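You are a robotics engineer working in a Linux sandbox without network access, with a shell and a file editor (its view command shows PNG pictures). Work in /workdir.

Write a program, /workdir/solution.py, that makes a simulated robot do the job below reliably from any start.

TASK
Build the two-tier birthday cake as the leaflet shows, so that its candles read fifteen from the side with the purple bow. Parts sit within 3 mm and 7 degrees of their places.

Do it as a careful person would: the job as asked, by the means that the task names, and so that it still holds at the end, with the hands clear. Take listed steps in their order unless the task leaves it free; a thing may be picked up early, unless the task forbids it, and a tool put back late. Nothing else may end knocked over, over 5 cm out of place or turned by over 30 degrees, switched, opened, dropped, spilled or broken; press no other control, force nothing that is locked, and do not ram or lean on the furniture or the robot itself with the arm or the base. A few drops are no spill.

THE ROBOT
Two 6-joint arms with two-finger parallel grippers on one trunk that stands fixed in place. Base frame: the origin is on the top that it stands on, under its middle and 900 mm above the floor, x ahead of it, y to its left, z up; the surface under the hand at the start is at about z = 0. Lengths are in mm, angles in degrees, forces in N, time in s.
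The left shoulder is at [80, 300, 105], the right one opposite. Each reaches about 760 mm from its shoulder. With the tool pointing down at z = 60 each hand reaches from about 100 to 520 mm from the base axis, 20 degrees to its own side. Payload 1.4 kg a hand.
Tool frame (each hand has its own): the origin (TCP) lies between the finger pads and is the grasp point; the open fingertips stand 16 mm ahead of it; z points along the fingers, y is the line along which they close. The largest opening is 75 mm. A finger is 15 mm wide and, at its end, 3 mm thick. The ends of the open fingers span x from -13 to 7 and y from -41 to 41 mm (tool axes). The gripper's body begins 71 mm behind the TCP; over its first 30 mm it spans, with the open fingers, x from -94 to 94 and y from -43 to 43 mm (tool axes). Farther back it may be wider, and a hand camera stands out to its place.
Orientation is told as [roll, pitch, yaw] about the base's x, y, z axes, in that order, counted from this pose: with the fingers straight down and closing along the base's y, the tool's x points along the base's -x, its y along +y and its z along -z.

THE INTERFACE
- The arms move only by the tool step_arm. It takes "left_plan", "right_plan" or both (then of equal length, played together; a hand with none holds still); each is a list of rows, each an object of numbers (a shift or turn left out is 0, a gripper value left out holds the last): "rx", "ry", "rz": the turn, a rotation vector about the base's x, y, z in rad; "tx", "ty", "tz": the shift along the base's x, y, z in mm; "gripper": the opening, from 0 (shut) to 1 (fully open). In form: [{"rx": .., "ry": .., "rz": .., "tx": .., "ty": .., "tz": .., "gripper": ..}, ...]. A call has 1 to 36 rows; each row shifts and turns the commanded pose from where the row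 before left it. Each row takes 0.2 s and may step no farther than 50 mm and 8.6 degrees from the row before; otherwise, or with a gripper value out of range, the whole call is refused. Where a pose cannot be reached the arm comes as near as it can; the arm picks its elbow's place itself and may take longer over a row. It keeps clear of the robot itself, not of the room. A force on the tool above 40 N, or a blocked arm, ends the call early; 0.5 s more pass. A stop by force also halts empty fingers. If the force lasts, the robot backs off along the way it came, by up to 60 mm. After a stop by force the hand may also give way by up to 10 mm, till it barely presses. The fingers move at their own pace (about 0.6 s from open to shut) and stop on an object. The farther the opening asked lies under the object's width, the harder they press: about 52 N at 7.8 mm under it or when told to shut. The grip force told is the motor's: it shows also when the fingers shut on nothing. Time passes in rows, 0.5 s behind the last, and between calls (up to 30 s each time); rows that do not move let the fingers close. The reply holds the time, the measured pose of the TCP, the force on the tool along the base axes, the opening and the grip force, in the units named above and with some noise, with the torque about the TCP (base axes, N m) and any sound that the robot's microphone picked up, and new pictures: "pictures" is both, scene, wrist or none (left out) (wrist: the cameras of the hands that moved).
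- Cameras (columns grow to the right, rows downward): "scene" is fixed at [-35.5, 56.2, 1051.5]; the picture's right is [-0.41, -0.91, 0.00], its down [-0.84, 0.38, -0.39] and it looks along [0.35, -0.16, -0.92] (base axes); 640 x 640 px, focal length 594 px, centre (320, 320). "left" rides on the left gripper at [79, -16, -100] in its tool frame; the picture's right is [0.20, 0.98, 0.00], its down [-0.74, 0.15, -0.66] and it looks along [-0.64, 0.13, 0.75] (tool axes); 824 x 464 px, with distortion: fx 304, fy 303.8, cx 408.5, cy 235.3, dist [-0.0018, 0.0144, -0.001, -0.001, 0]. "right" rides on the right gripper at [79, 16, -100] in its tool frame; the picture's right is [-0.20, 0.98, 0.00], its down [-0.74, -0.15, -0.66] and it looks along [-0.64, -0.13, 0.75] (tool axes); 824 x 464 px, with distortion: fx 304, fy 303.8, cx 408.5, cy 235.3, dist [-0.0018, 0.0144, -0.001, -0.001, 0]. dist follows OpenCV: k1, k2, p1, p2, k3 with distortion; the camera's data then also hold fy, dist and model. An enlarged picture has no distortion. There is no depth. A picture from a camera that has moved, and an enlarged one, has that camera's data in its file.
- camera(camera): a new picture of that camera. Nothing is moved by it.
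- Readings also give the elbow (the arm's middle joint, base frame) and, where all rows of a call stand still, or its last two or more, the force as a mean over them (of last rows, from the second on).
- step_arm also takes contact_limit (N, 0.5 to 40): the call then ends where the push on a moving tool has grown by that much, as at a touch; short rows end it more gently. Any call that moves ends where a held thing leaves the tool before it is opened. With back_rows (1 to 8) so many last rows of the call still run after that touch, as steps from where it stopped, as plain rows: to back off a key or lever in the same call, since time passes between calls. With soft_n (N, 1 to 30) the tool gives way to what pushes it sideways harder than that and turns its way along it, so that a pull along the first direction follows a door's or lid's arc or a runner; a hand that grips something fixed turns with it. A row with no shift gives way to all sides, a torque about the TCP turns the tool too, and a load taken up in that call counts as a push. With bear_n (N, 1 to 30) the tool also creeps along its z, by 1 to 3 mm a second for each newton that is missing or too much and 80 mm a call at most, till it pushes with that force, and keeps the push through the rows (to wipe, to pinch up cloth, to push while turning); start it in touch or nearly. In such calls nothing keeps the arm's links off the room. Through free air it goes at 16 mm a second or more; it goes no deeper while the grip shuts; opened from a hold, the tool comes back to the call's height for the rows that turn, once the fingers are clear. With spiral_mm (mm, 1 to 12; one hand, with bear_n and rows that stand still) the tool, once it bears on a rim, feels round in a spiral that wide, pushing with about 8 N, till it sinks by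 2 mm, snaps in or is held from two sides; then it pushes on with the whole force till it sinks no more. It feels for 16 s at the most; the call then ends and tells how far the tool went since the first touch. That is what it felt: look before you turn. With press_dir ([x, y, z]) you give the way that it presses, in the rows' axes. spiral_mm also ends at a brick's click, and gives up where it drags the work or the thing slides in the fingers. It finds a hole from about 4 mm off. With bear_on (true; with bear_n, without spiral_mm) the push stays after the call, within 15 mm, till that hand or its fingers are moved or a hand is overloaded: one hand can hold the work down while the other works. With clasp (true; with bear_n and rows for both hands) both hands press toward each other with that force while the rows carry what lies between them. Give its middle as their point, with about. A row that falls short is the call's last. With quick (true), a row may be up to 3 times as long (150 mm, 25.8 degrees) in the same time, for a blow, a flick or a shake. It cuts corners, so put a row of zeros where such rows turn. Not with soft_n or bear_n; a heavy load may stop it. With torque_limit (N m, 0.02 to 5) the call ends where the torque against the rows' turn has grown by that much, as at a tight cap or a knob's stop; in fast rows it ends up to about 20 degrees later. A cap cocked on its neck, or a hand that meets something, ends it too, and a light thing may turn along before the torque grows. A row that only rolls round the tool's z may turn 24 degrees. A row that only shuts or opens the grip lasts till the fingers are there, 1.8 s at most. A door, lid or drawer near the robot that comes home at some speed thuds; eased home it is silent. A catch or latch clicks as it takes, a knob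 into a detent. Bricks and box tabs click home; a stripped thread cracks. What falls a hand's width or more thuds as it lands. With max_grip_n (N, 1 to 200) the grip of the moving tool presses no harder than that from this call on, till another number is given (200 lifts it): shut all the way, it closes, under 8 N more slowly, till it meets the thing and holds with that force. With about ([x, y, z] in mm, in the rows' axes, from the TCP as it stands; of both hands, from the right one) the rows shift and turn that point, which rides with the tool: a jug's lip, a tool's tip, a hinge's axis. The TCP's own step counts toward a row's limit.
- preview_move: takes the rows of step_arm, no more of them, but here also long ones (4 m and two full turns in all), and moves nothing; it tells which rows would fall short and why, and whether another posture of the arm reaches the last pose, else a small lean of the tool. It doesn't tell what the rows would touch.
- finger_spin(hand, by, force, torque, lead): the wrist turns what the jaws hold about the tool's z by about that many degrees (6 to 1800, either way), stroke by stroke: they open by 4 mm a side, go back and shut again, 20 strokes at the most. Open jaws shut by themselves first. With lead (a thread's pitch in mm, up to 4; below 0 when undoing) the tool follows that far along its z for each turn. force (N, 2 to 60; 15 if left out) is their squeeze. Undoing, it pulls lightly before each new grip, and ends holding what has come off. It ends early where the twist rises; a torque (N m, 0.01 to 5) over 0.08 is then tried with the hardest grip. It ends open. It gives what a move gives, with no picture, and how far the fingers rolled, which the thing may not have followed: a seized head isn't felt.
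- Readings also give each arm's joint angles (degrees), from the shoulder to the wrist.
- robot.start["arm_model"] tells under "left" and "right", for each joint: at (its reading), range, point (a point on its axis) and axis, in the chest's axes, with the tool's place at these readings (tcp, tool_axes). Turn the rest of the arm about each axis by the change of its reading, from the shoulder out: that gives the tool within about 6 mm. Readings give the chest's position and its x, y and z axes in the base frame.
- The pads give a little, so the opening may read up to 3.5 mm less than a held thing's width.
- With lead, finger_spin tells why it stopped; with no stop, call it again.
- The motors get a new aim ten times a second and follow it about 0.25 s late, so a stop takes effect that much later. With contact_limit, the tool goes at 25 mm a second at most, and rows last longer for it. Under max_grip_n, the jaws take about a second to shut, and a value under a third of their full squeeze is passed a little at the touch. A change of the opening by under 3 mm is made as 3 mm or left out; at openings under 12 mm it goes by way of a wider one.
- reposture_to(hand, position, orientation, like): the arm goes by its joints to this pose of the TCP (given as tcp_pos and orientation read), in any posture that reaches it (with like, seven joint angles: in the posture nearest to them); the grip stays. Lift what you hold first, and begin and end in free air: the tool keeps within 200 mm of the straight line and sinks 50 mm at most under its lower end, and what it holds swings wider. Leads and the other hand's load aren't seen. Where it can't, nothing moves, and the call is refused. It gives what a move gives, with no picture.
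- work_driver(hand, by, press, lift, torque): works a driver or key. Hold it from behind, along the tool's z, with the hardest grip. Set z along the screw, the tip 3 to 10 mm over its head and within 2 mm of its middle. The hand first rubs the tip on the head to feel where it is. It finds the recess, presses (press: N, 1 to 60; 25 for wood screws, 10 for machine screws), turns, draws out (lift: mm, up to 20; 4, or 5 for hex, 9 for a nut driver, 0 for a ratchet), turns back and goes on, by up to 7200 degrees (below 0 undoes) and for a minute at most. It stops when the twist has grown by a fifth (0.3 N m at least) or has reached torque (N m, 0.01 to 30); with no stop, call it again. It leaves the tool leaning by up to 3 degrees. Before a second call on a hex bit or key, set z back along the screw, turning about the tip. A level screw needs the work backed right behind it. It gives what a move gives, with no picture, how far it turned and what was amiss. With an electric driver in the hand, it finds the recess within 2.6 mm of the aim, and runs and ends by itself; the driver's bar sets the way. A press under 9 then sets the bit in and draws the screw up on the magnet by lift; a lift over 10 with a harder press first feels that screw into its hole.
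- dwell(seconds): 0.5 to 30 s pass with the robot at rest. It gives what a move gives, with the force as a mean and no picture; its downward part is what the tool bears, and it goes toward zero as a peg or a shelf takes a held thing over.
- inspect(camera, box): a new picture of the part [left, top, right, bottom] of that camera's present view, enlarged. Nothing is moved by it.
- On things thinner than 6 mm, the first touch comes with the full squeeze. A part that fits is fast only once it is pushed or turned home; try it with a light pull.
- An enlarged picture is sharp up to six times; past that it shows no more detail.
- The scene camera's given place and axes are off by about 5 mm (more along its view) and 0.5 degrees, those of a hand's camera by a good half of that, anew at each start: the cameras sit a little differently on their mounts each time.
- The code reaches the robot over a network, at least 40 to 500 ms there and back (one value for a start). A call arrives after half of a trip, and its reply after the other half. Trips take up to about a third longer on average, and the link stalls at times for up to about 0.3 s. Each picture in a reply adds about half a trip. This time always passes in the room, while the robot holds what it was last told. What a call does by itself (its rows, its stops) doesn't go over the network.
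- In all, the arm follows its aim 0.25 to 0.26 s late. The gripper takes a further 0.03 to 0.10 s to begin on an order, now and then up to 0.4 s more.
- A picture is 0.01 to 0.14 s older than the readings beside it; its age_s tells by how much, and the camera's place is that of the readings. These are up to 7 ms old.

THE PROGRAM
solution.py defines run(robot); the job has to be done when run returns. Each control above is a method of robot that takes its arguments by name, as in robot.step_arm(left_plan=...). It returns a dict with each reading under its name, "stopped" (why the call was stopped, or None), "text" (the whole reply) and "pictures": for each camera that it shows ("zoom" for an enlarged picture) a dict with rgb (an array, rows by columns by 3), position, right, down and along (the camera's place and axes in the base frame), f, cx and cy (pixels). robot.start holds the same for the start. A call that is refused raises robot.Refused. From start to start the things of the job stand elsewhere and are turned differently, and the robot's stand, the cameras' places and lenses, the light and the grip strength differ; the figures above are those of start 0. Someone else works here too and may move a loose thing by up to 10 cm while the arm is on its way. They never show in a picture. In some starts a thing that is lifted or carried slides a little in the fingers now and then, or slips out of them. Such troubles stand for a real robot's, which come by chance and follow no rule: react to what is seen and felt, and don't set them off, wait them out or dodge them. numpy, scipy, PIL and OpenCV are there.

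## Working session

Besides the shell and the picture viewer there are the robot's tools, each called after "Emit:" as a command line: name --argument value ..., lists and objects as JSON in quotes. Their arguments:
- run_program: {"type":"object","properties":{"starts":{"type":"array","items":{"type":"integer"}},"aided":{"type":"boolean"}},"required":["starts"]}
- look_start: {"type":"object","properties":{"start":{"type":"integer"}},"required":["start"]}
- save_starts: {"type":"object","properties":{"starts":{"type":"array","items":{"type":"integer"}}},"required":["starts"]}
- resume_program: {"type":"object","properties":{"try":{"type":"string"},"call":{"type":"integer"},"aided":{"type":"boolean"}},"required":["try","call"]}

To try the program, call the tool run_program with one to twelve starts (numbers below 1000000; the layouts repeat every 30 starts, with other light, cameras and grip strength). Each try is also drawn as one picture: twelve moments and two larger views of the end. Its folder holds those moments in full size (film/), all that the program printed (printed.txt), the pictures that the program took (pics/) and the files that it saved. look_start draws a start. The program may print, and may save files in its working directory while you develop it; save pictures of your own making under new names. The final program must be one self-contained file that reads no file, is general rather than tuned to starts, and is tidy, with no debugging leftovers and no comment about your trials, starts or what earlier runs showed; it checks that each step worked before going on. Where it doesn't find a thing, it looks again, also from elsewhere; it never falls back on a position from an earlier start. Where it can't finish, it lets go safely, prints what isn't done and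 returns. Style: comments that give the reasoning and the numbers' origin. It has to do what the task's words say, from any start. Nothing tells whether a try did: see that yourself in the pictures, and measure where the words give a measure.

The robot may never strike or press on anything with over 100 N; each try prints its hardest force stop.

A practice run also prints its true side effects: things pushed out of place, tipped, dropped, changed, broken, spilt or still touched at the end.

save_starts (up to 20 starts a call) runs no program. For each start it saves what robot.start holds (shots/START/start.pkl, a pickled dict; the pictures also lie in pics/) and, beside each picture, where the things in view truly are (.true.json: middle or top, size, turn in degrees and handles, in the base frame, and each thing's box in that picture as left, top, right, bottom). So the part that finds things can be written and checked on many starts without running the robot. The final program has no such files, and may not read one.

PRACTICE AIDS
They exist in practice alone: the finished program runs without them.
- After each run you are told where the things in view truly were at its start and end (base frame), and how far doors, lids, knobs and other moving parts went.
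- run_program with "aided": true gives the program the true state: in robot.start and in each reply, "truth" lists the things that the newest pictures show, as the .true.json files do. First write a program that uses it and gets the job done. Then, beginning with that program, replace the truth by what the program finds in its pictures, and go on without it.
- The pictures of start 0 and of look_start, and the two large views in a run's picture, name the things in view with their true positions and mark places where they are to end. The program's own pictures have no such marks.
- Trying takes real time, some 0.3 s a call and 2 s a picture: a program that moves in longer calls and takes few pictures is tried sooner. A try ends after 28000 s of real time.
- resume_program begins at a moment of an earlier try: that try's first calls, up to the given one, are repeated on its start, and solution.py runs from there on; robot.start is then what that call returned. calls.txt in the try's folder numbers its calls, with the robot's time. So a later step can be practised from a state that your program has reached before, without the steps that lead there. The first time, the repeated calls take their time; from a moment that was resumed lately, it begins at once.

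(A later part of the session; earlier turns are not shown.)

```bash
cd /workdir && cat src/a_geo.py src/b_shapes.py
```

```text
"""Builds the two-tier birthday cake of the leaflet with two arms and their hand cameras.

Every thing has a shape model. One Kalman filter fits these models to their outlines in the
pictures and learns from the same fits how far the arms and cameras are off their readings.
A planner picks grips, hand-overs and paths that keep clear of all that was seen. Each part is
looked at before it is gripped, in the hand and in its place, and is fetched again if need be.

Lengths are in mm and angles in rad. A pose is a 4 x 4 matrix; a twist is (shift, turn).
"""
import functools
import itertools

import cv2
import numpy as np
from scipy import ndimage
from scipy.sparse import csgraph
from scipy.spatial import ConvexHull
from scipy.spatial.transform import Rotation

DEG = np.pi / 180
UP = np.array([0.0, 0.0, 1.0])
HANDS = ("left", "right")
SIDE = {"left": 1, "right": -1}
OTHER = {"left": "right", "right": "left"}


# ---------------------------------------------------------------- poses

def unit(v):
    v = np.asarray(v, float)
    return v / np.maximum(np.linalg.norm(v, axis=-1, keepdims=True), 1e-9)


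def cross(a, b):
    """np.cross for 3-vectors without its overhead, which would rule the outline fits."""
    return a[..., [1, 2, 0]] * b[..., [2, 0, 1]] - a[..., [2, 0, 1]] * b[..., [1, 2, 0]]


def rot(axis, angle):
    """Rotation matrices about axis 0, 1 or 2."""
    angle = np.asarray(angle, float)
    i, j = (axis + 1) % 3, (axis + 2) % 3
    R = np.zeros(angle.shape + (3, 3))
    R[..., axis, axis] = 1
    R[..., i, i] = R[..., j, j] = np.cos(angle)
    R[..., j, i] = np.sin(angle)
    R[..., i, j] = -R[..., j, i]
    return R


def pose(p=(0, 0, 0), R=np.eye(3)):
    p = np.asarray(p, float)
    T = np.zeros(np.broadcast_shapes(p.shape[:-1], R.shape[:-2]) + (4, 4))
    T[..., :3, :3], T[..., :3, 3], T[..., 3, 3] = R, p, 1
    return T


def inv(T):
    R = np.swapaxes(T[..., :3, :3], -1, -2)
    return pose(-(R @ T[..., :3, 3:])[..., 0], R)


def apply(T, points):
    """Points (..., n, 3) carried by poses (..., 4, 4)."""
    return np.asarray(points, float) @ np.swapaxes(T[..., :3, :3], -1, -2) + T[..., None, :3, 3]


def shifted(T, shift):
    return pose(shift) @ T


def from_twist(twist):
    return pose(twist[..., :3], Rotation.from_rotvec(twist[..., 3:]).as_matrix())


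def to_twist(T):
    return np.concatenate([T[..., :3, 3], Rotation.from_matrix(T[..., :3, :3]).as_rotvec()], -1)


def frame(z, y):
    """Rotations with this z axis and with their y axis as near to y as may be."""
    z = unit(z)
    x = unit(cross(np.asarray(y, float), z))
    return np.stack(np.broadcast_arrays(x, cross(z, x), z), -1)


def angle_between(a, b):
    return np.arccos(np.clip((unit(a) * unit(b)).sum(-1), -1, 1))


def spread(n):
    """n directions spread evenly over the sphere (a Fibonacci spiral)."""
    z = 1 - (2 * np.arange(n) + 1) / n
    a = np.arange(n) * np.pi * (3 - np.sqrt(5))
    return np.c_[np.sqrt(1 - z * z) * np.cos(a), np.sqrt(1 - z * z) * np.sin(a), z]


# ---------------------------------------------------------------- kinematics
# The chain of robot.start["arm_model"] in closed form. The joints are, for both arms alike:
# swing, shoulder, elbow, wrist pitch, wrist yaw, roll. The third reading is always 0.

BASE = {hand: np.array([60.0, 300.0 * SIDE[hand], 0.0]) for hand in HANDS}
SHOULDER_OUT, SHOULDER_UP, UPPER_ARM, WRIST_LINK = 20.0, 105.0, 264.0, 74.0
FOREARM, FOREARM_BEND = np.hypot(245.0, 60.0), np.arctan2(60.0, 245.0)
WRIST_TO_TCP = np.array([44.1, 0.0, 166.0])
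TOOL_DOWN = np.diag([-1.0, 1.0, -1.0])
JOINT_MIN = np.array([-145, -88, 16, -88, -88, -118]) * DEG
JOINT_MAX = np.array([145, 118, 175, 88, 88, 118]) * DEG

# The hand cameras' nominal poses in the tool frame, from the data sheet.
CAMERA = {hand: pose((78.6, -16.35 * s, -100), frame((-0.643, 0.1333 * s, 0.754), (-0.738, 0.153 * s, -0.657)))
          for hand, s in SIDE.items()}


def chain(hand, q):
    """The tool's pose and the places of shoulder, elbow, wrist pitch joint and wrist."""
    q = np.asarray(q, float)
    bend = q[..., 1] + q[..., 2] - FOREARM_BEND
    pitch = np.pi - q[..., 1] - q[..., 2] - q[..., 3]
    zero = np.zeros_like(pitch)
    out = np.stack([zero + SHOULDER_OUT, UPPER_ARM * np.sin(q[..., 1]), FOREARM * np.sin(bend),
                    WRIST_LINK * np.sin(pitch)], -1).cumsum(-1)
    high = np.stack([zero + SHOULDER_UP, UPPER_ARM * np.cos(q[..., 1]), FOREARM * np.cos(bend),
                     -WRIST_LINK * np.cos(pitch)], -1).cumsum(-1)
    points = BASE[hand] + np.stack([out * np.cos(q[..., :1]), out * np.sin(q[..., :1]), high], -1)
    R = rot(2, q[..., 0]) @ rot(1, -pitch) @ rot(0, q[..., 4]) @ rot(2, q[..., 5]) @ TOOL_DOWN
    return pose(points[..., 3, :] + R @ WRIST_TO_TCP, R), points


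def forward(hand, q):
    return chain(hand, q)[0]


def inverse(hand, T):
    """Joint angles for tool poses. Out of reach, the elbow comes out beyond its limit."""
    R = T[..., :3, :3]
    wrist = T[..., :3, 3] - R @ WRIST_TO_TCP - BASE[hand]
    swing = np.arctan2(wrist[..., 1], wrist[..., 0])
    M = rot(2, -swing) @ R @ TOOL_DOWN
    yaw = np.arcsin(np.clip(-M[..., 1, 2], -1, 1))
    roll = np.arctan2(M[..., 1, 0], M[..., 1, 1])
    pitch = np.arctan2(-M[..., 0, 2], M[..., 2, 2])
    out = np.hypot(wrist[..., 0], wrist[..., 1]) - SHOULDER_OUT - WRIST_LINK * np.sin(pitch)
    high = wrist[..., 2] - SHOULDER_UP + WRIST_LINK * np.cos(pitch)
    cosine = (out ** 2 + high ** 2 - UPPER_ARM ** 2 - FOREARM ** 2) / (2 * UPPER_ARM * FOREARM)
    fold = np.arccos(np.clip(cosine, -1, 1))
    shoulder = np.arctan2(out, high) - np.arctan2(FOREARM * np.sin(fold), UPPER_ARM + FOREARM * np.cos(fold))
    elbow = fold + FOREARM_BEND
    return np.stack([swing, shoulder, elbow, np.pi - pitch - shoulder - elbow, yaw, roll], -1)


def joint_twists(hand, q, T):
    """6 x 6: the twist, in the axes and about the origin of pose T, of a turn of each joint."""
    tool, points = chain(hand, q)
    swing = rot(2, q[0])
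    yaw_axis = (swing @ rot(1, q[1] + q[2] + q[3] - np.pi))[:, 0]
    axes = np.array([UP, swing[:, 1], swing[:, 1], swing[:, 1], yaw_axis, -tool[:3, 2]])
    through = np.vstack([BASE[hand], points, points[3]])
    return np.hstack([cross(axes, T[:3, 3] - through) @ T[:3, :3], axes @ T[:3, :3]]).T


def weight_torques(q, load):
    """Rough torques (N m) of the arm's weight and a load (kg) at the TCP, one for each joint.

    The masses are guesses for an arm of this size: the filter fits each joint's give to them.
    """
    tool, points = chain("left", q)
    middles = (points[..., :-1, :] + points[..., 1:, :]) / 2
    gripper = tool[..., :3, 3] - tool[..., :3, :3] @ np.array([39.0, 0.0, 106.0])
    centres = np.concatenate([middles, gripper[..., None, :], tool[..., None, :3, 3]], -2)
    masses = np.array([1.3, 1.0, 0.45, 0.9, load])
    swing = rot(2, q[..., 0])
    yaw_axis = (swing @ rot(1, q[..., 1] + q[..., 2] + q[..., 3] - np.pi))[..., 0]
    torques = np.zeros(q.shape)
    for k in range(4):
        moment = masses[k:] @ (centres[..., k:, :] - points[..., k:k + 1, :])
        torques[..., k + 1] = (cross(moment, -UP) * (yaw_axis if k == 3 else swing[..., 1])).sum(-1)
    return torques * 9.81e-3
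# ---------------------------------------------------------------- shapes
# All sizes were measured in enlarged pictures. A shape stands on its origin with z up; x is
# the front (the bow's side) and y is to the right of someone who looks at the front.

FACETS = 24


class Piece:
    """A convex solid. With a colour, its outline is looked for, to within `rough` mm."""

    def __init__(self, corners, colour=None, rough=0.15):
        self.corners, self.colour, self.rough = np.asarray(corners, float), colour, rough
        planes = ConvexHull(self.corners).equations
        planes = planes[np.unique(planes.round(4) + 0.0, axis=0, return_index=True)[1]]
        self.planes = np.resize(planes, (FACETS + 2, 4))
        self.centre = (self.corners.min(0) + self.corners.max(0)) / 2
        self.radius = np.linalg.norm(self.corners - self.centre, axis=1).max()


class Solids:
    """Convex solids in one frame, for tests of sight lines and of clearance."""

    def __init__(self, planes, centres, radii):
        self.planes, self.centres, self.radii = planes, centres, radii

    @classmethod
    def of(cls, pieces):
        return cls(*(np.array([getattr(p, key) for p in pieces]) for key in ("planes", "centre", "radius")))

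    @classmethod
    def join(cls, sets):
        return cls(*(np.concatenate([getattr(s, key) for s in sets]) for key in ("planes", "centres", "radii")))

    def at(self, T):
        normals = self.planes[..., :3] @ T[:3, :3].T
        offsets = self.planes[..., 3] - normals @ T[:3, 3]
        return Solids(np.concatenate([normals, offsets[..., None]], -1), apply(T, self.centres), self.radii)

    def first_hit(self, eye, rays, grow=0.0):
        """How far each unit ray goes from the eye till it meets a solid, grown by `grow`."""
        to_centre = self.centres - eye
        along = np.maximum(to_centre @ rays.T, 0)
        near = (to_centre ** 2).sum(1)[:, None] - along ** 2 < (self.radii[:, None] + max(grow, 0)) ** 2
        hit = np.full(len(rays), np.inf)
        for k in np.flatnonzero(near.any(1)):
            which = np.flatnonzero(near[k])
            normals = self.planes[k, :, :3]
            slope = normals @ rays[which].T + 1e-12
            meet = (grow - normals @ eye - self.planes[k, :, 3])[:, None] / slope
            enter = np.where(slope < 0, meet, 0).max(0, initial=0)
            leave = np.where(slope > 0, meet, np.inf).min(0)
            hit[which] = np.minimum(hit[which], np.where(enter < leave, enter, np.inf))
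        return hit

    def hide(self, eye, points, grow=0.0):
        return self.first_hit(eye, unit(points - eye), grow) < np.linalg.norm(points - eye, axis=1)

    def gap(self, points, radii, far=40.0):
        """The gap of each sphere (..., 3) to the nearest solid: a lower bound, `far` at most."""
        flat = points.reshape(-1, 3).astype(np.float32)
        radii = np.broadcast_to(radii, points.shape[:-1]).ravel().astype(np.float32)
        gaps = np.full(len(flat), far, np.float32)
        if len(flat):
            reach = radii.max() + far
            outside = np.maximum(np.maximum(flat.min(0) - self.centres, self.centres - flat.max(0)), 0)
            x, y, z = flat.T.copy()
            for k in np.flatnonzero(np.linalg.norm(outside, axis=1) < self.radii + reach):
                a, b, c = self.centres[k].astype(np.float32)
                apart = np.sqrt((x - a) ** 2 + (y - b) ** 2 + (z - c) ** 2) - np.float32(self.radii[k]) - radii
                which = np.flatnonzero(apart < gaps)
                planes = self.planes[k].astype(np.float32)
                flat_gap = (planes[:, :3] @ flat[which].T + planes[:, 3:]).max(0) - radii[which]
                gaps[which] = np.minimum(gaps[which], np.maximum(flat_gap, apart[which]))
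        return gaps.reshape(points.shape[:-1])


class Mark:
    """A flat curve, anticlockwise from its visible side, with `colour` round it or inside it."""

    def __init__(self, points, colour, hole=True, rough=0.15):
        self.points, self.colour, self.rough = np.asarray(points, float), colour, rough
        self.tangents = unit(np.roll(self.points, -1, 0) - np.roll(self.points, 1, 0))
        self.normal = unit(cross(self.points - self.points.mean(0), self.tangents).sum(0))
        self.outward = cross(self.tangents, self.normal) * (-1 if hole else 1)


class Shape:
    def __init__(self, name, pieces, marks=(), round_=False):
        self.name, self.pieces, self.marks, self.round = name, pieces, marks, round_
        self.solids = Solids.of(pieces)
        corners = np.vstack([p.corners for p in pieces])
        self.corners = corners[ConvexHull(corners).vertices]
        self.middle = pose((0, 0, corners[:, 2].max() / 2))
        self.radius = np.linalg.norm(corners - self.middle[:3, 3], axis=1).max()

    def samples(self):
        """For each colour, the top's first, some points that have it and some just beside them."""
        cloud = np.random.default_rng(0).uniform(self.corners.min(0) - 9, self.corners.max(0) + 9, (20000, 3))
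        clear, found = self.solids.gap(cloud, 0) > 3, {}
        for colour in dict.fromkeys(p.colour for p in self.pieces[::-1] if p.colour):
            gap = Solids.of([p for p in self.pieces if p.colour == colour]).gap(cloud, 0)
            found[colour] = cloud[gap < -1.2][:20], cloud[clear & (gap < 8)][:24]
        return found

    def skin(self):
        """Up to 60 corners, spread over the shape, that stand for it in tests of clearance."""
        corners = np.vstack([p.corners for p in self.pieces])
        chosen, apart = [], np.linalg.norm(corners - corners.mean(0), axis=1)
        while len(chosen) < 60 and apart.max() > 11:
            chosen.append(corners[apart.argmax()])
            apart = np.minimum(apart, np.linalg.norm(corners - chosen[-1], axis=1))
        return np.array(chosen)

    def moved(self, T, twist):
        """Poses T changed by twists in the shape's own axes, about its middle."""
        return T @ self.middle @ from_twist(twist) @ inv(self.middle)


def circle(radius, z, x=0.0, y=0.0, n=FACETS):
    a = 2 * np.pi * np.arange(n) / n
    return np.c_[x + radius * np.cos(a), y + radius * np.sin(a), np.full(n, z)]


def lathe(profile, colour=None, x=0.0, y=0.0, rough=0.15):
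    """A stack of cones through (z, radius) pairs; 1.004 makes the facets straddle the circle."""
    return [Piece(np.vstack([circle(1.004 * r0, z0, x, y), circle(1.004 * r1, z1, x, y)]), colour, rough)
            for (z0, r0), (z1, r1) in zip(profile, profile[1:]) if z1 > z0]


def box(xs, ys, zs, colour=None, rough=0.15):
    return [Piece(list(itertools.product(xs, ys, zs)), colour, rough)]


def stroke(path):
    """A candle's digit: lines 8 mm wide through (y, z above the digit's foot), 12 mm deep."""
    pieces = []
    for a, b in zip(np.array(path, float), np.array(path[1:], float)):
        turn = np.arctan2(b[1] - a[1], b[0] - a[0]) + np.linspace(-90, 90, 6) * DEG
        cap = 4.1 * np.c_[np.cos(turn), np.sin(turn)]
        pieces.append(Piece([(x, y, z + CANDLE_PEG) for y, z in np.vstack([b + cap, a - cap]) for x in (-6, 6)],
                            "purple", 0.3))
    return pieces


def border(corners, step):
    corners = np.array(corners, float)
    return np.vstack([np.linspace(a, b, int(np.linalg.norm(b - a) / step) + 2)[1:-1]
                      for a, b in zip(corners, np.roll(corners, -1, 0))])


def scallops(radius, depth, count, z):
    ring = circle(1, 0, n=8 * count)
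    return ring * (radius + depth * np.cos(count * np.arctan2(ring[:, 1:2], ring[:, :1]))) + (0, 0, z)


BIG_TOP, SMALL_TOP, SMALL_PEG, CANDLE_PEG = 80.0, 62.0, 8.0, 18.0
PILLAR_HOLES = [(31.9 * a, 31.9 * b) for a in (1, -1) for b in (1, -1)]
ROSE_HOLES = {"yellow rose": [(78.8, 0.0), (-78.8, 0.0)], "red rose": [(0.0, 78.8), (0.0, -78.8)]}
SLOTS = {"candle 1": (30.0, -18.0), "candle 5": (30.0, 18.0)}

BIG_CAKE = Shape("large cake", lathe([(0, 120), (3, 120), (3, 106), (12, 106), (12, 101), (BIG_TOP, 101)]), [
    *(Mark(circle(8, BIG_TOP, x, y), "icing", rough=0.5) for x, y in PILLAR_HOLES),
    *(Mark(circle(4, BIG_TOP, x, y, 12), "icing", rough=0.5) for holes in ROSE_HOLES.values() for x, y in holes),
    Mark(circle(119.8, 3.5, n=120), "gold", False, 0.7)])
PILLAR = Shape("pillar", lathe([(0, 3.5), (7, 7), (32, 7), (32, 12), (37, 12), (42, 9), (80, 9), (85, 12), (94, 12)],
                               "white"), round_=True)
ROSES = {name: Shape(name, lathe([(0, 1), (5, 2.55), (24, 2.55)], "green")
                     + lathe([(24, 7), (33, 15), (37, 15), (47, 7.5)], name.split()[0], rough=1.0), round_=True)
         for name in ROSE_HOLES}
SMALL_CAKE = Shape("small cake", [
    *(p for x, y in PILLAR_HOLES for p in lathe([(0, 3), (SMALL_PEG, 4.5)], None, x, y)),
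    *lathe([(SMALL_PEG, 71), (12, 71), (12, 59), (19, 59), (19, 55.7), (50, 55.7)]),
    *lathe([(SMALL_TOP, 5.9), (98, 5.9), (102, 4.6)], "white"),
    *lathe([(50, 55.7), (59, 55.7), (SMALL_TOP, 52.5)], "pink", rough=0.5)],
    [Mark(scallops(72.5, 1.5, 16, 12), "white", False, 0.4)]
    + [Mark(border([(x + 2.3 * a, y + 5.3 * b, SMALL_TOP) for a, b in ((1, 1), (-1, 1), (-1, -1), (1, -1))], 1.6), "icing")
       for x, y in SLOTS.values()])
CROWN = Shape("crown", lathe([(0, 9.6), (39, 9.6), (46, 15), (58, 16)], "gold", rough=0.25) + lathe([(58, 16), (70, 19)]),
              round_=True)
BLADE = box((-1.8, 1.8), (-5, 5), (0, CANDLE_PEG))
CANDLES = {
    "candle 1": Shape("candle 1", BLADE + stroke([(-7.4, 4), (7.4, 4)]) + stroke([(0.6, 4), (0.6, 42.2), (-8.2, 34.3)])),
    "candle 5": Shape("candle 5", BLADE + stroke([(8, 42.2), (-6, 42.2), (-6.7, 25.6), (-1, 27.4), (6, 24.7), (9.3, 16),
                                                 (6.5, 7.4), (-0.5, 4), (-5.5, 5.5), (-9.2, 9)]))}

PLANK = box((-139.3, 139.3), (-129.3, 129.3), (0, 9), "wood", 0.7)
RAIL_HOLES = (-93, -31, 31, 93)
BOARDS = {
    "left": Shape("trimmings board",
                  PLANK + box((-78, -42), (-120, 120), (9, 44)) + box((42, 78), (-120, 120), (9, 36)),
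                  [Mark(circle(r, z, x, y, n), "wood", rough=0.3)
                   for x, z, r, n in ((-60, 43.5, 7.6, 20), (60, 35.4, 3.3, 12)) for y in RAIL_HOLES]),
    "right": Shape("tier board", PLANK + box((83, 117), (-112, 17), (10, 30)) + lathe([(10, 5), (30, 5)], None, 100, 85)
                   + box((-105, 15), (-80, 40), (10, 22)))}
PAGE = [(96, -210, 3), (96, 210, 3), (-54, 210, 265), (-54, -210, 265)]
LEAFLET = Shape("leaflet", [Piece(PAGE + [(-97, y, 0) for y in (-210, 210)])],
                [Mark(border(PAGE, 9), "white", False, 1.5)])
BOTTLE = Shape("bottle", lathe([(0, 33), (165, 33), (212, 15)]), round_=True)
BOTTLE_CAP = Shape("bottle cap", lathe([(0, 16), (14, 16)], "white"), round_=True)


def finger_part(*sections):
    """From sections (z, least x, greatest x, thickness); y counts from the finger's inner face."""
    return Piece([(x, y, z) for z, x0, x1, thick in sections for x in (x0, x1) for y in (0, thick)])


FINGER_SECTIONS = [(16, -1, 5, 2.5), (4, -12, 7, 5.5), (-28, -40, 8, 15), (-42, -62, 8, 30), (-64, -62, 8, 30)]
FINGER = [finger_part(*FINGER_SECTIONS[:3]), finger_part(*FINGER_SECTIONS[2:]),
          finger_part((-42, -62, -60, 30), (-48, -97, -60, 20), (-60, -97, -60, 20))]
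FINGERS = {s: Solids.of([Piece(p.corners * (1, s, 1)) for p in FINGER]) for s in (1, -1)}
PALM = Solids.of(box((-95, 6), (-47, 47), (-84, -54)) + lathe([(-195, 30), (-80, 30)], None, -44))
LENS = {hand: Solids.of(box((72, 102), (-18 * s - 14, -18 * s + 14), (-126, -96))
                        + box((-20, 80), (-20 * s, 6 * s), (-120, -106))) for hand, s in SIDE.items()}
LINK = {length: Solids.of(lathe([(-35, 38), (length + 35, 38)])) for length in (UPPER_ARM, FOREARM, WRIST_LINK)}


def gripper_solids(hand, width, with_camera=True):
    sets = [FINGERS[s].at(pose((0, s * width / 2, 0))) for s in (1, -1)] + [PALM]
    return Solids.join(sets + [LENS[hand]] * with_camera)


def arm_solids(hand, q, width, with_camera=True):
    tool, points = chain(hand, q)
    across = rot(2, q[0])[:, 1]
    sets = [gripper_solids(hand, width, with_camera).at(tool)]
    sets += [link.at(pose(a, frame(b - a, across))) for link, a, b in zip(LINK.values(), points, points[1:])]
    outward = cross(points[2] - points[3], across)
    sets.append(LINK[WRIST_LINK].at(pose(points[3] - unit(outward) * 10, frame(-outward, across))))
    return Solids.join(sets)
```

```bash
cd /workdir && cat src/c_vision.py
```

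```text
# ---------------------------------------------------------------- pictures

# For each colour the ranges of log(red / green), log(blue / green) and log(green) that it keeps
# in light and shade, each with the width of its soft ends.
ANY = (-9, 9, 1)
COLOURS = {
    "white": ((-0.09, 0.1, 0.05), (-0.12, 0.08, 0.05), (4.8, 9, 0.35)),
    "icing": ((-0.1, 0.5, 0.1), ANY, (4.6, 9, 0.3)),
    "pink": ((0.04, 0.6, 0.025), (-0.03, 0.3, 0.04), (4.2, 9, 0.3)),
    "wood": ((0.14, 0.8, 0.06), (-0.8, -0.03, 0.06), (2.8, 5.2, 0.2)),
    "gold": ((0.0, 0.7, 0.06), (-9, -0.55, 0.15), (3.3, 9, 0.3)),
    "yellow": ((-0.08, 0.3, 0.08), (-9, -0.45, 0.15), (4.0, 9, 0.3)),
    "red": ((0.75, 9, 0.15), (-0.25, 0.5, 0.1), ANY),
    "green": ((-9, -0.2, 0.1), (-9, -0.2, 0.1), (3.5, 9, 0.3)),
    "purple": ((0.35, 9, 0.15), (0.3, 9, 0.1), ANY),
    "label": ((-0.06, 0.9, 0.05), (-9, -0.08, 0.04), (4.4, 9, 0.3)),
}


def likeness(rgb, colour):
    """How well white-balanced pixels fit a colour, from 0 to 1."""
    r, g, b = (np.log(rgb[..., k] + 6) for k in range(3))
    fit = 1
    for x, (low, high, width) in zip((r - g, b - g, g), COLOURS[colour]):
        fit = fit * np.clip(0.5 + np.minimum(x - low, high - x) / (2 * width), 0, 1)
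    return fit


class View:
    """One picture of a hand camera, with the state of both arms when it was taken."""

    def __init__(self, hand, picture, arms):
        self.hand, self.arms = hand, arms
        self.rgb = np.ascontiguousarray(picture["rgb"][..., :3])
        self.f = np.float32([picture["f"], picture.get("fy", picture["f"])])
        self.centre = np.float32([picture["cx"], picture["cy"]]) - 0.5
        self.dist = np.float32(picture.get("dist", np.zeros(5)))
        self.size = np.array(self.rgb.shape[1::-1])
        # Steel, tiles and walls fill most of any picture and are grey: they show the colour cast.
        sample = self.rgb[::6, ::6].reshape(-1, 3).astype(np.float32) + 1
        grey = sample[(sample.min(1) > 50) & (sample.max(1) < 235) & (sample.max(1) < 1.3 * sample.min(1))]
        self.cast = np.median(grey / grey[:, 1:2], axis=0) if len(grey) > 200 else np.ones(3, np.float32)

    def pixels(self, points):
        """Pixels of points given in the camera's frame; those behind it land far outside."""
        depth = np.maximum(points[..., 2], 1e-3)
        x, y = np.clip(points[..., 0] / depth, -3, 3), np.clip(points[..., 1] / depth, -3, 3)
        k1, k2, p1, p2, k3 = self.dist
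        r2 = x * x + y * y
        radial = 1 + r2 * (k1 + r2 * (k2 + r2 * k3))
        return np.stack([x * radial + 2 * p1 * x * y + p2 * (r2 + 2 * x * x),
                         y * radial + p1 * (r2 + 2 * y * y) + 2 * p2 * x * y], -1) * self.f + self.centre

    def rays(self, pixels):
        K = np.array([[self.f[0], 0, self.centre[0]], [0, self.f[1], self.centre[1]], [0, 0, 1]])
        flat = cv2.undistortPoints(np.asarray(pixels, float).reshape(-1, 1, 2), K, self.dist).reshape(-1, 2)
        return np.c_[flat, np.ones(len(flat))]

    def shows(self, pixels, margin=3):
        inside = (pixels > margin) & (pixels < self.size - 1 - margin)
        return inside[..., 0] & inside[..., 1]

    def colours(self, pixels):
        """White-balanced colours at a 2-dimensional array of pixels."""
        return cv2.remap(self.rgb, pixels.astype(np.float32), None, cv2.INTER_LINEAR,
                         borderMode=cv2.BORDER_REPLICATE).astype(np.float32) / self.cast


def outline(shape, eye, step):
    """Points on a shape's outlines as seen from `eye`, about `step` mm apart, in its own frame.

    Gives the points, the directions of the outline there, the ways that lead off the colour,
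    the colours and the model's roughness.
    """
    rows = []
    for piece in shape.pieces:
        if piece.colour is None:
            continue
        sight = -piece.planes[np.argmax(piece.planes[:, :3] @ eye + piece.planes[:, 3]), :3]
        flat = (piece.corners - eye) @ frame(sight, (0.36, 0.48, 0.8))
        if flat[:, 2].min() < 0.1:
            continue
        loop = piece.corners[cv2.convexHull((flat[:, :2] / flat[:, 2:]).astype(np.float32), returnPoints=False)[:, 0]]
        edges = np.roll(loop, -1, 0) - loop
        ends = np.cumsum(np.linalg.norm(cross(edges, unit(loop - eye)), axis=1) + 1e-6)
        at = np.arange(step / 2, ends[-1], step)
        k = np.searchsorted(ends, at)
        points = loop[k] + edges[k] * (1 - (ends[k] - at) / np.diff(ends, prepend=0)[k])[:, None]
        rows.append((points, unit(edges[k]), points - piece.centre, piece))
    for mark in shape.marks:
        if unit(eye - mark.points[0]) @ mark.normal > 0.2:
            rows.append((mark.points, mark.tangents, mark.outward, mark))
    if not rows:
        return None
    points, tangents, outward = (np.vstack([row[k] for row in rows]) for k in range(3))
    counts = [len(row[0]) for row in rows]
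    off = unit(cross(points - eye, tangents))
    off *= np.sign((off * outward).sum(1))[:, None]
    on_piece = np.repeat([isinstance(row[3], Piece) for row in rows], counts)
    colours = np.repeat([row[3].colour for row in rows], counts)
    keep = ~shape.solids.hide(eye, points + 0.3 * off * on_piece[:, None] + 4 * unit(eye - points) * ~on_piece[:, None], -0.2)
    # Where the same colour goes on behind an edge, the edge does not show.
    for colour in set(colours[on_piece]):
        which = np.flatnonzero(keep & on_piece & (colours == colour))
        same = [p.colour == colour for p in shape.pieces]
        solids = Solids(shape.solids.planes[same], shape.solids.centres[same], shape.solids.radii[same])
        keep[which] = ~solids.hide(eye, eye + 3 * (points[which] + 0.8 * off[which] - eye))
    return points[keep], tangents[keep], off[keep], colours[keep], np.repeat([row[3].rough for row in rows], counts)[keep]


class Lines:
    """Short lines across a shape's outline in one view, scored for where the true edge lies."""

    def __init__(self, view, shape, T, hidden, spread_):
        """T: the shape in the camera's frame; spread_: the covariance of its twist."""
        self.count = 0
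        eye = inv(T)[:3, 3]
        distance = np.linalg.norm(eye - shape.middle[:3, 3])
        found = outline(shape, eye, max(2.5 * distance / view.f[0], shape.radius / 22))
        if found is None or len(found[0]) == 0:
            return
        points, tangents, off = found[:3]
        self.whole = len(points)
        pixels, along, beside = view.pixels(apply(T, np.stack([points, points + 0.1 * tangents, points + 0.1 * off])))
        keep = view.shows(pixels)
        keep[keep] = ~hidden(points[keep])
        if keep.sum() < 8:
            return
        points, _, off, self.colours, rough = (a[keep] for a in found)
        self.pixels, along = pixels[keep], unit((along - pixels)[keep])
        normals = along[:, ::-1] * (1, -1)
        scale = (normals * (beside - pixels)[keep]).sum(1) / 0.1
        self.normals, scale = normals * np.sign(scale)[:, None], np.abs(scale)
        self.count, self.points = len(points), points
        self.J = np.hstack([off, cross(points - shape.middle[:3, 3], off)]) * scale[:, None]
        self.noise = np.hypot(0.4, rough * scale)
        self.doubt = np.sqrt(((self.J @ spread_) * self.J).sum(1))
        self.reach = int(np.clip(3 * np.percentile(self.doubt, 80) + 2 * self.noise.max() + 2, 4, 40))
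        self.score_edges(view, along)

    def score_edges(self, view, along):
        """An edge is a sharp change that has the colour on its inner side and not on its outer."""
        t = np.arange(-self.reach - 3, self.reach + 4)
        grid = self.pixels[:, None] + t[:, None] * self.normals[:, None]
        rgb = sum(view.colours(grid + k * along[:, None]) for k in (-0.8, 0, 0.8)) / 3
        fits = np.zeros(rgb.shape[:2], np.float32)
        for colour in set(self.colours):
            fits[self.colours == colour] = likeness(rgb[self.colours == colour], colour)
        change = rgb[:, 2:] - rgb[:, :-2]
        grey = change.mean(-1, keepdims=True)
        sharp = np.sqrt(grey[..., 0] ** 2 + 2 * ((change - grey) ** 2).sum(-1))
        before, here, after = sharp[:, 1:-3], sharp[:, 2:-2], sharp[:, 3:-1]
        inner, outer = np.maximum(fits[:, :-6], fits[:, 1:-5]), np.minimum(fits[:, 6:], fits[:, 5:-1])
        score = here / (here + 14) * (0.1 + 0.9 * inner) * (1 - 0.6 * outer)
        self.score = np.where((here >= before) & (here > after), score, 0)
        self.where = t[3:-3] + np.clip(0.5 * (after - before) / (2 * here - before - after + 1e-6), -0.5, 0.5)

    def field(self, blur):
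        """Each line's edge scores, blurred so that a near miss still counts, with zeros at its ends."""
        t = np.arange(-self.reach, self.reach + 1)
        near = np.exp(-2 * ((t[:, None] - t) / max(self.reach / 7, 1.0) ** blur) ** 2).astype(np.float32)
        return np.pad(np.sqrt(np.sqrt(self.score.astype(np.float32) ** 4 @ near)), ((0, 0), (1, 1)))

    def refine(self, twist, spread_):
        """Least squares on the nearest good edges: the twist, its information and the share that fits.

        Blur and exposure move all edges outward or inward alike; that shift is a seventh unknown.
        """
        J = np.c_[self.J, np.ones(self.count)]
        prior = np.zeros((7, 7))
        prior[:6, :6], prior[6, 6] = np.linalg.inv(spread_), 1 / 0.3 ** 2
        start = np.r_[twist, 0]
        x, rows = start.copy(), np.arange(self.count)
        for slack in (1.5, 1.2, 0.9, 0.7, 0.6, 0.6):
            miss = self.where - (J @ (x - start))[:, None]
            pull = self.score * np.exp(-0.5 * (miss / np.hypot(slack, self.noise)[:, None]) ** 2)
            k = pull.argmax(1)
            self.trust = pull[rows, k] / (pull[rows, k] + 0.15) * 1.15
            # Neighbouring points err alike: a whole outline counts as 25 independent ones at most.
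            weight = self.trust / self.noise ** 2 * min(1, 25 / self.count)
            H = (J.T * weight) @ J
            x = x + np.linalg.solve(H + prior, J.T @ (weight * miss[rows, k]) - prior @ x)
        self.edges = self.where[rows, k]
        information = H[:6, :6] - np.outer(H[:6, 6], H[6, :6]) / (H[6, 6] + prior[6, 6])
        return x[:6], information, float(np.minimum(pull[rows, k] / 0.35, 1).mean())


def search(sets, twist, spread_, rng):
    """The twist, within the spread, that puts most of these Lines on edges (cross-entropy method)."""
    root = np.linalg.cholesky(spread_ + 1e-12 * np.eye(6))
    mean, cloud = np.linalg.solve(root, twist), np.eye(6) * 1.2
    for blur in np.linspace(1, 0, 5):
        tries = np.vstack([mean, mean + rng.standard_normal((400, 6)) @ cloud.T])
        merit = -0.5 * (tries ** 2).sum(1)
        for lines in sets:
            shifts = np.rint((tries @ root.T - twist) @ lines.J.T).astype(int) + lines.reach + 1
            merit += 60 * lines.field(blur)[np.arange(lines.count), np.clip(shifts, 0, 2 * lines.reach + 2)].mean(1)
        best = tries[np.argsort(-merit)[:25]]
        mean, cloud = best[0], np.linalg.cholesky(np.cov(best.T) + 1e-4 * np.eye(6))
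    return root @ mean


# ---------------------------------------------------------------- the filter

class ArmState:
    """An arm at one moment: joint readings, their last direction of travel, opening and load."""

    def __init__(self, q, travel, width, load=0.0):
        self.q, self.travel, self.width, self.load = q, travel, width, load


class Thing:
    """A shape with its pose: in the base frame, or in the tool frame of the hand that holds it."""

    def __init__(self, shape, T):
        self.shape, self.T, self.hand, self.index = shape, T, None, None


# An arm's unknowns: joint offsets, give under weight (per N m), play, the camera's twist on its
# mount, the twist of the arm's foot, and a remainder for each joint that holds only near the
# present posture. Means and spreads are those that calibrations of this robot come to.
OFFSET, GIVE, PLAY, MOUNT, FOOT, REST = (slice(6 * k, 6 * k + 6) for k in range(6))
REST_SPREAD = np.array([0.12, 0.06, 0.08, 0.14, 0.14, 0.15]) * DEG
ARM_MEAN = np.r_[np.array([0, 0, -0.5, 0, 0, 0, 0, 0.07, 0.15, 0.26, 0.4, 0, -0.16, -0.03, 0, -0.06, -0.1, -0.09]) * DEG,
                 np.zeros(10), -1 * DEG, np.zeros(7)]
ARM_SPREAD = np.r_[np.array([0.4, 0.8, 1, 3, 2, 3, 0.001, 0.06, 0.15, 0.25, 0.4, 0.001, *[0.06] * 6]) * DEG,
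                   [2.5] * 3, [0.25 * DEG] * 3, 15, 6, 5, 0.4 * DEG, 0.6 * DEG, 0.01 * DEG, REST_SPREAD]
ARMS_SIZE = 2 * len(ARM_MEAN)


def carry(T):
    """6 x 6: a frame's twist as the twist of a pose T that rides on it."""
    R, p = T[:3, :3], T[:3, 3]
    return np.block([[R.T, (cross(np.eye(3), p) @ R).T], [np.zeros((3, 3)), R.T]])


class World:
    """A Kalman filter over the errors of both arms and the poses of all things."""

    def __init__(self, arms):
        self.errors = {hand: ARM_MEAN.copy() for hand in HANDS}
        self.block = {"left": slice(0, ARMS_SIZE // 2), "right": slice(ARMS_SIZE // 2, ARMS_SIZE)}
        self.P = np.diag(np.tile(ARM_SPREAD ** 2, 2))
        self.things, self.first, self.arms = [], arms, arms
        self.rng = np.random.default_rng(0)

    # -- arms

    def arm_moved(self, hand, state):
        """Takes new readings. The remainder fades over some 25 degrees of travel."""
        before, self.arms = self.arms.get(hand), {**self.arms, hand: state}
        if before is not None:
            keep = np.exp(-np.linalg.norm(state.q - before.q) / (25 * DEG))
            rest = np.arange(len(self.P))[self.block[hand]][REST]
            self.errors[hand][REST] *= keep
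            self.P[rest] *= keep
            self.P[:, rest] *= keep
            self.P[rest, rest] += (1 - keep ** 2) * REST_SPREAD ** 2

    def is_present(self, hand, state):
        return np.abs(state.q - self.arms[hand].q).max() < 0.5 * DEG

    def forget_arms(self):
        """Keeps of the arms only that the fingertips lay within some 3 mm of their first readings."""
        self.P[:ARMS_SIZE], self.P[:, :ARMS_SIZE] = 0, 0
        self.P[:ARMS_SIZE, :ARMS_SIZE] = np.diag(np.tile(ARM_SPREAD ** 2, 2))
        for hand, state in self.first.items():
            T = self.tool(hand, self.first)
            effect, extra = self.arm_effect(hand, state, T)
            spread_, information = effect @ self.P @ effect.T + extra, np.diag([1 / 3 ** 2] * 3 + [0] * 3)
            miss = to_twist(inv(T) @ forward(hand, state.q))
            self.update(effect, spread_, information,
                        spread_ @ np.linalg.solve(np.eye(6) + information @ spread_, information @ miss))

    def foot(self, hand):
        return pose(BASE[hand]) @ from_twist(self.errors[hand][FOOT]) @ pose(-BASE[hand])

    def slip(self, hand, q, load, travel=0, rest=0):
        """By how much the joints truly stand off the readings q."""
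        e = self.errors[hand]
        return e[OFFSET] + e[GIVE] * weight_torques(q, load) + e[PLAY] * travel + e[REST] * rest

    def true_joints(self, hand, state):
        return state.q + self.slip(hand, state.q, state.load, state.travel, self.is_present(hand, state))

    def tool(self, hand, arms=None):
        return self.foot(hand) @ forward(hand, self.true_joints(hand, (arms or self.arms)[hand]))

    def chain_at(self, hand, q, load=0.0):
        """Where the tool and the joints truly are at readings q (..., 6)."""
        tool, points = chain(hand, q + self.slip(hand, q, load))
        return self.foot(hand) @ tool, apply(self.foot(hand), points)

    def readings_for(self, hand, T, load=0.0, travel=0, rest=0):
        """What the joints read when the tool truly stands at poses T (..., 4, 4)."""
        q = inverse(hand, inv(self.foot(hand)) @ T)
        return q - self.slip(hand, q - self.errors[hand][OFFSET], load, travel, rest)

    def mount(self, hand):
        return CAMERA[hand] @ from_twist(self.errors[hand][MOUNT])

    def camera(self, view):
        return self.tool(view.hand, view.arms) @ self.mount(view.hand)

    def arm_effect(self, hand, state, T):
        """How the unknowns move a pose T that rides on the hand, and the spread that they leave out."""
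        T = inv(self.foot(hand)) @ T
        J = joint_twists(hand, self.true_joints(hand, state), T)
        present = self.is_present(hand, state)
        effect = np.zeros((6, len(self.P)))
        effect[:, self.block[hand]] = np.hstack([J, J * weight_torques(state.q, state.load), J * state.travel,
                                                 np.zeros((6, 6)), carry(shifted(T, -BASE[hand])), J * present])
        return effect, (J * REST_SPREAD ** 2) @ J.T * (not present)

    def arm_solids(self, hand, state, with_camera=True):
        return arm_solids(hand, self.true_joints(hand, state), state.width, with_camera).at(self.foot(hand))

    # -- things

    def add(self, shape, T, spread_):
        thing = Thing(shape, T)
        thing.index = slice(len(self.P), len(self.P) + 6)
        self.P = np.pad(self.P, (0, 6))
        self.things.append(thing)
        self.reset(thing, T, spread_)
        return thing

    def remove(self, thing):
        keep = np.delete(np.arange(len(self.P)), thing.index)
        self.P = self.P[np.ix_(keep, keep)]
        self.things.remove(thing)
        for k, other in enumerate(self.things):
            other.index = slice(ARMS_SIZE + 6 * k, ARMS_SIZE + 6 * k + 6)

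    def reset(self, thing, T, spread_):
        thing.T = T
        self.P[thing.index] = self.P[:, thing.index] = 0
        self.loosen(thing, spread_)

    def loosen(self, thing, spread_):
        """Adds doubt: (mm, degrees) for all axes alike, or six numbers along the thing's own."""
        spread_ = np.repeat(spread_, 6 // len(spread_)) * np.repeat([1, DEG], 3)
        if thing.shape.round:
            spread_[5] = 1e-3
        self.P[thing.index, thing.index] += np.diag(spread_ ** 2)

    def where(self, thing, arms=None):
        return self.tool(thing.hand, arms) @ thing.T if thing.hand else thing.T

    def hand_to(self, thing, hand):
        """From now on the thing rides on this hand, or on none."""
        T = self.where(thing)
        change = np.eye(len(self.P))
        for holder, sign in ((thing.hand, 1), (hand, -1)):
            if holder:
                change[thing.index] += sign * self.arm_effect(holder, self.arms[holder], T @ thing.shape.middle)[0]
        self.P = change @ self.P @ change.T
        thing.hand, thing.T = hand, inv(self.tool(hand)) @ T if hand else T

    def solids(self, without=(), arms=None):
        return [t.shape.solids.at(self.where(t, arms)) for t in self.things if t not in without]

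    def blockers(self, view, without=()):
        arms = [self.arm_solids(hand, state, hand != view.hand) for hand, state in view.arms.items()]
        return Solids.join(arms + self.solids(without, view.arms))

    # -- measuring

    def seen_from(self, view, thing):
        """The thing in the camera's frame, how the unknowns move it there, and its spread there."""
        T = inv(self.camera(view)) @ self.where(thing, view.arms)
        middle = self.where(thing, view.arms) @ thing.shape.middle
        effect, extra = np.zeros((6, len(self.P))), np.diag([0.1 ** 2] * 3 + [(0.05 * DEG) ** 2] * 3)
        effect[:, thing.index] = np.eye(6)
        if thing.hand != view.hand:
            for hand, sign in ((thing.hand, 1), (view.hand, -1)):
                if hand:
                    part, more = self.arm_effect(hand, view.arms[hand], middle)
                    effect, extra = effect + sign * part, extra + more
        effect[:, self.block[view.hand]][:, MOUNT] = -carry(T @ thing.shape.middle)
        return T, effect, effect @ self.P @ effect.T + extra

    def lines(self, view, thing, T, spread_):
        """The Lines of a thing if it stood at T in the camera's frame, or None if it is out of sight."""
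        centre = (T @ thing.shape.middle)[:3, 3]
        if angle_between(centre, UP) > 1.0 + thing.shape.radius / np.linalg.norm(centre):
            return None
        camera, blockers = self.camera(view), self.blockers(view, [thing])
        lines = Lines(view, thing.shape, T, lambda points: blockers.hide(camera[:3, 3], apply(camera @ T, points), 0.7), spread_)
        return lines if lines.count else None

    def fit(self, view, thing, guess=None):
        """Fits the outline in one view. Gives the lines and what they tell, or None if out of sight."""
        T, effect, spread_ = self.seen_from(view, thing)
        middle = thing.shape.middle
        twist = np.zeros(6) if guess is None else to_twist(inv(T @ middle) @ guess @ middle)
        small = np.diag([0.3 ** 2] * 3 + [(0.2 * DEG) ** 2] * 3)
        for turn in range(4):
            wide = turn == 0 and guess is None
            lines = self.lines(view, thing, thing.shape.moved(T, twist), spread_ if wide else small)
            if lines is None:
                return None
            before = twist
            if wide and lines.reach > 5:
                twist = search([lines], twist, spread_, self.rng)
                continue
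            twist, lines.information, lines.share = lines.refine(twist, spread_)
            if np.abs(lines.J @ (twist - before)).max() < 1.0:
                break
        lines.twist, lines.effect, lines.spread, lines.T = twist, effect, spread_, thing.shape.moved(T, twist)
        lines.surprise = float(np.sqrt(twist @ np.linalg.solve(spread_, twist)))
        return lines

    def update(self, effect, spread_, information, twist):
        """The Kalman update for a relative pose that was found to be off by `twist`."""
        gain = self.P @ effect.T
        step = gain @ np.linalg.solve(spread_, twist)
        self.P = self.P - gain @ np.linalg.solve(np.eye(6) + information @ spread_, information) @ gain.T
        self.P = (self.P + self.P.T) / 2
        for hand in HANDS:
            self.errors[hand] += step[self.block[hand]]
        for thing in self.things:
            thing.T = thing.shape.moved(thing.T, step[thing.index])

    def measure(self, view, thing, guess=None, need=0.5):
        """Fits a thing and, if at least `need` of its outline is found, learns from it."""
        lines = self.fit(view, thing, guess)
        if lines is not None and lines.share >= need:
            self.update(lines.effect, lines.spread, lines.information, lines.twist)
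        return lines
```

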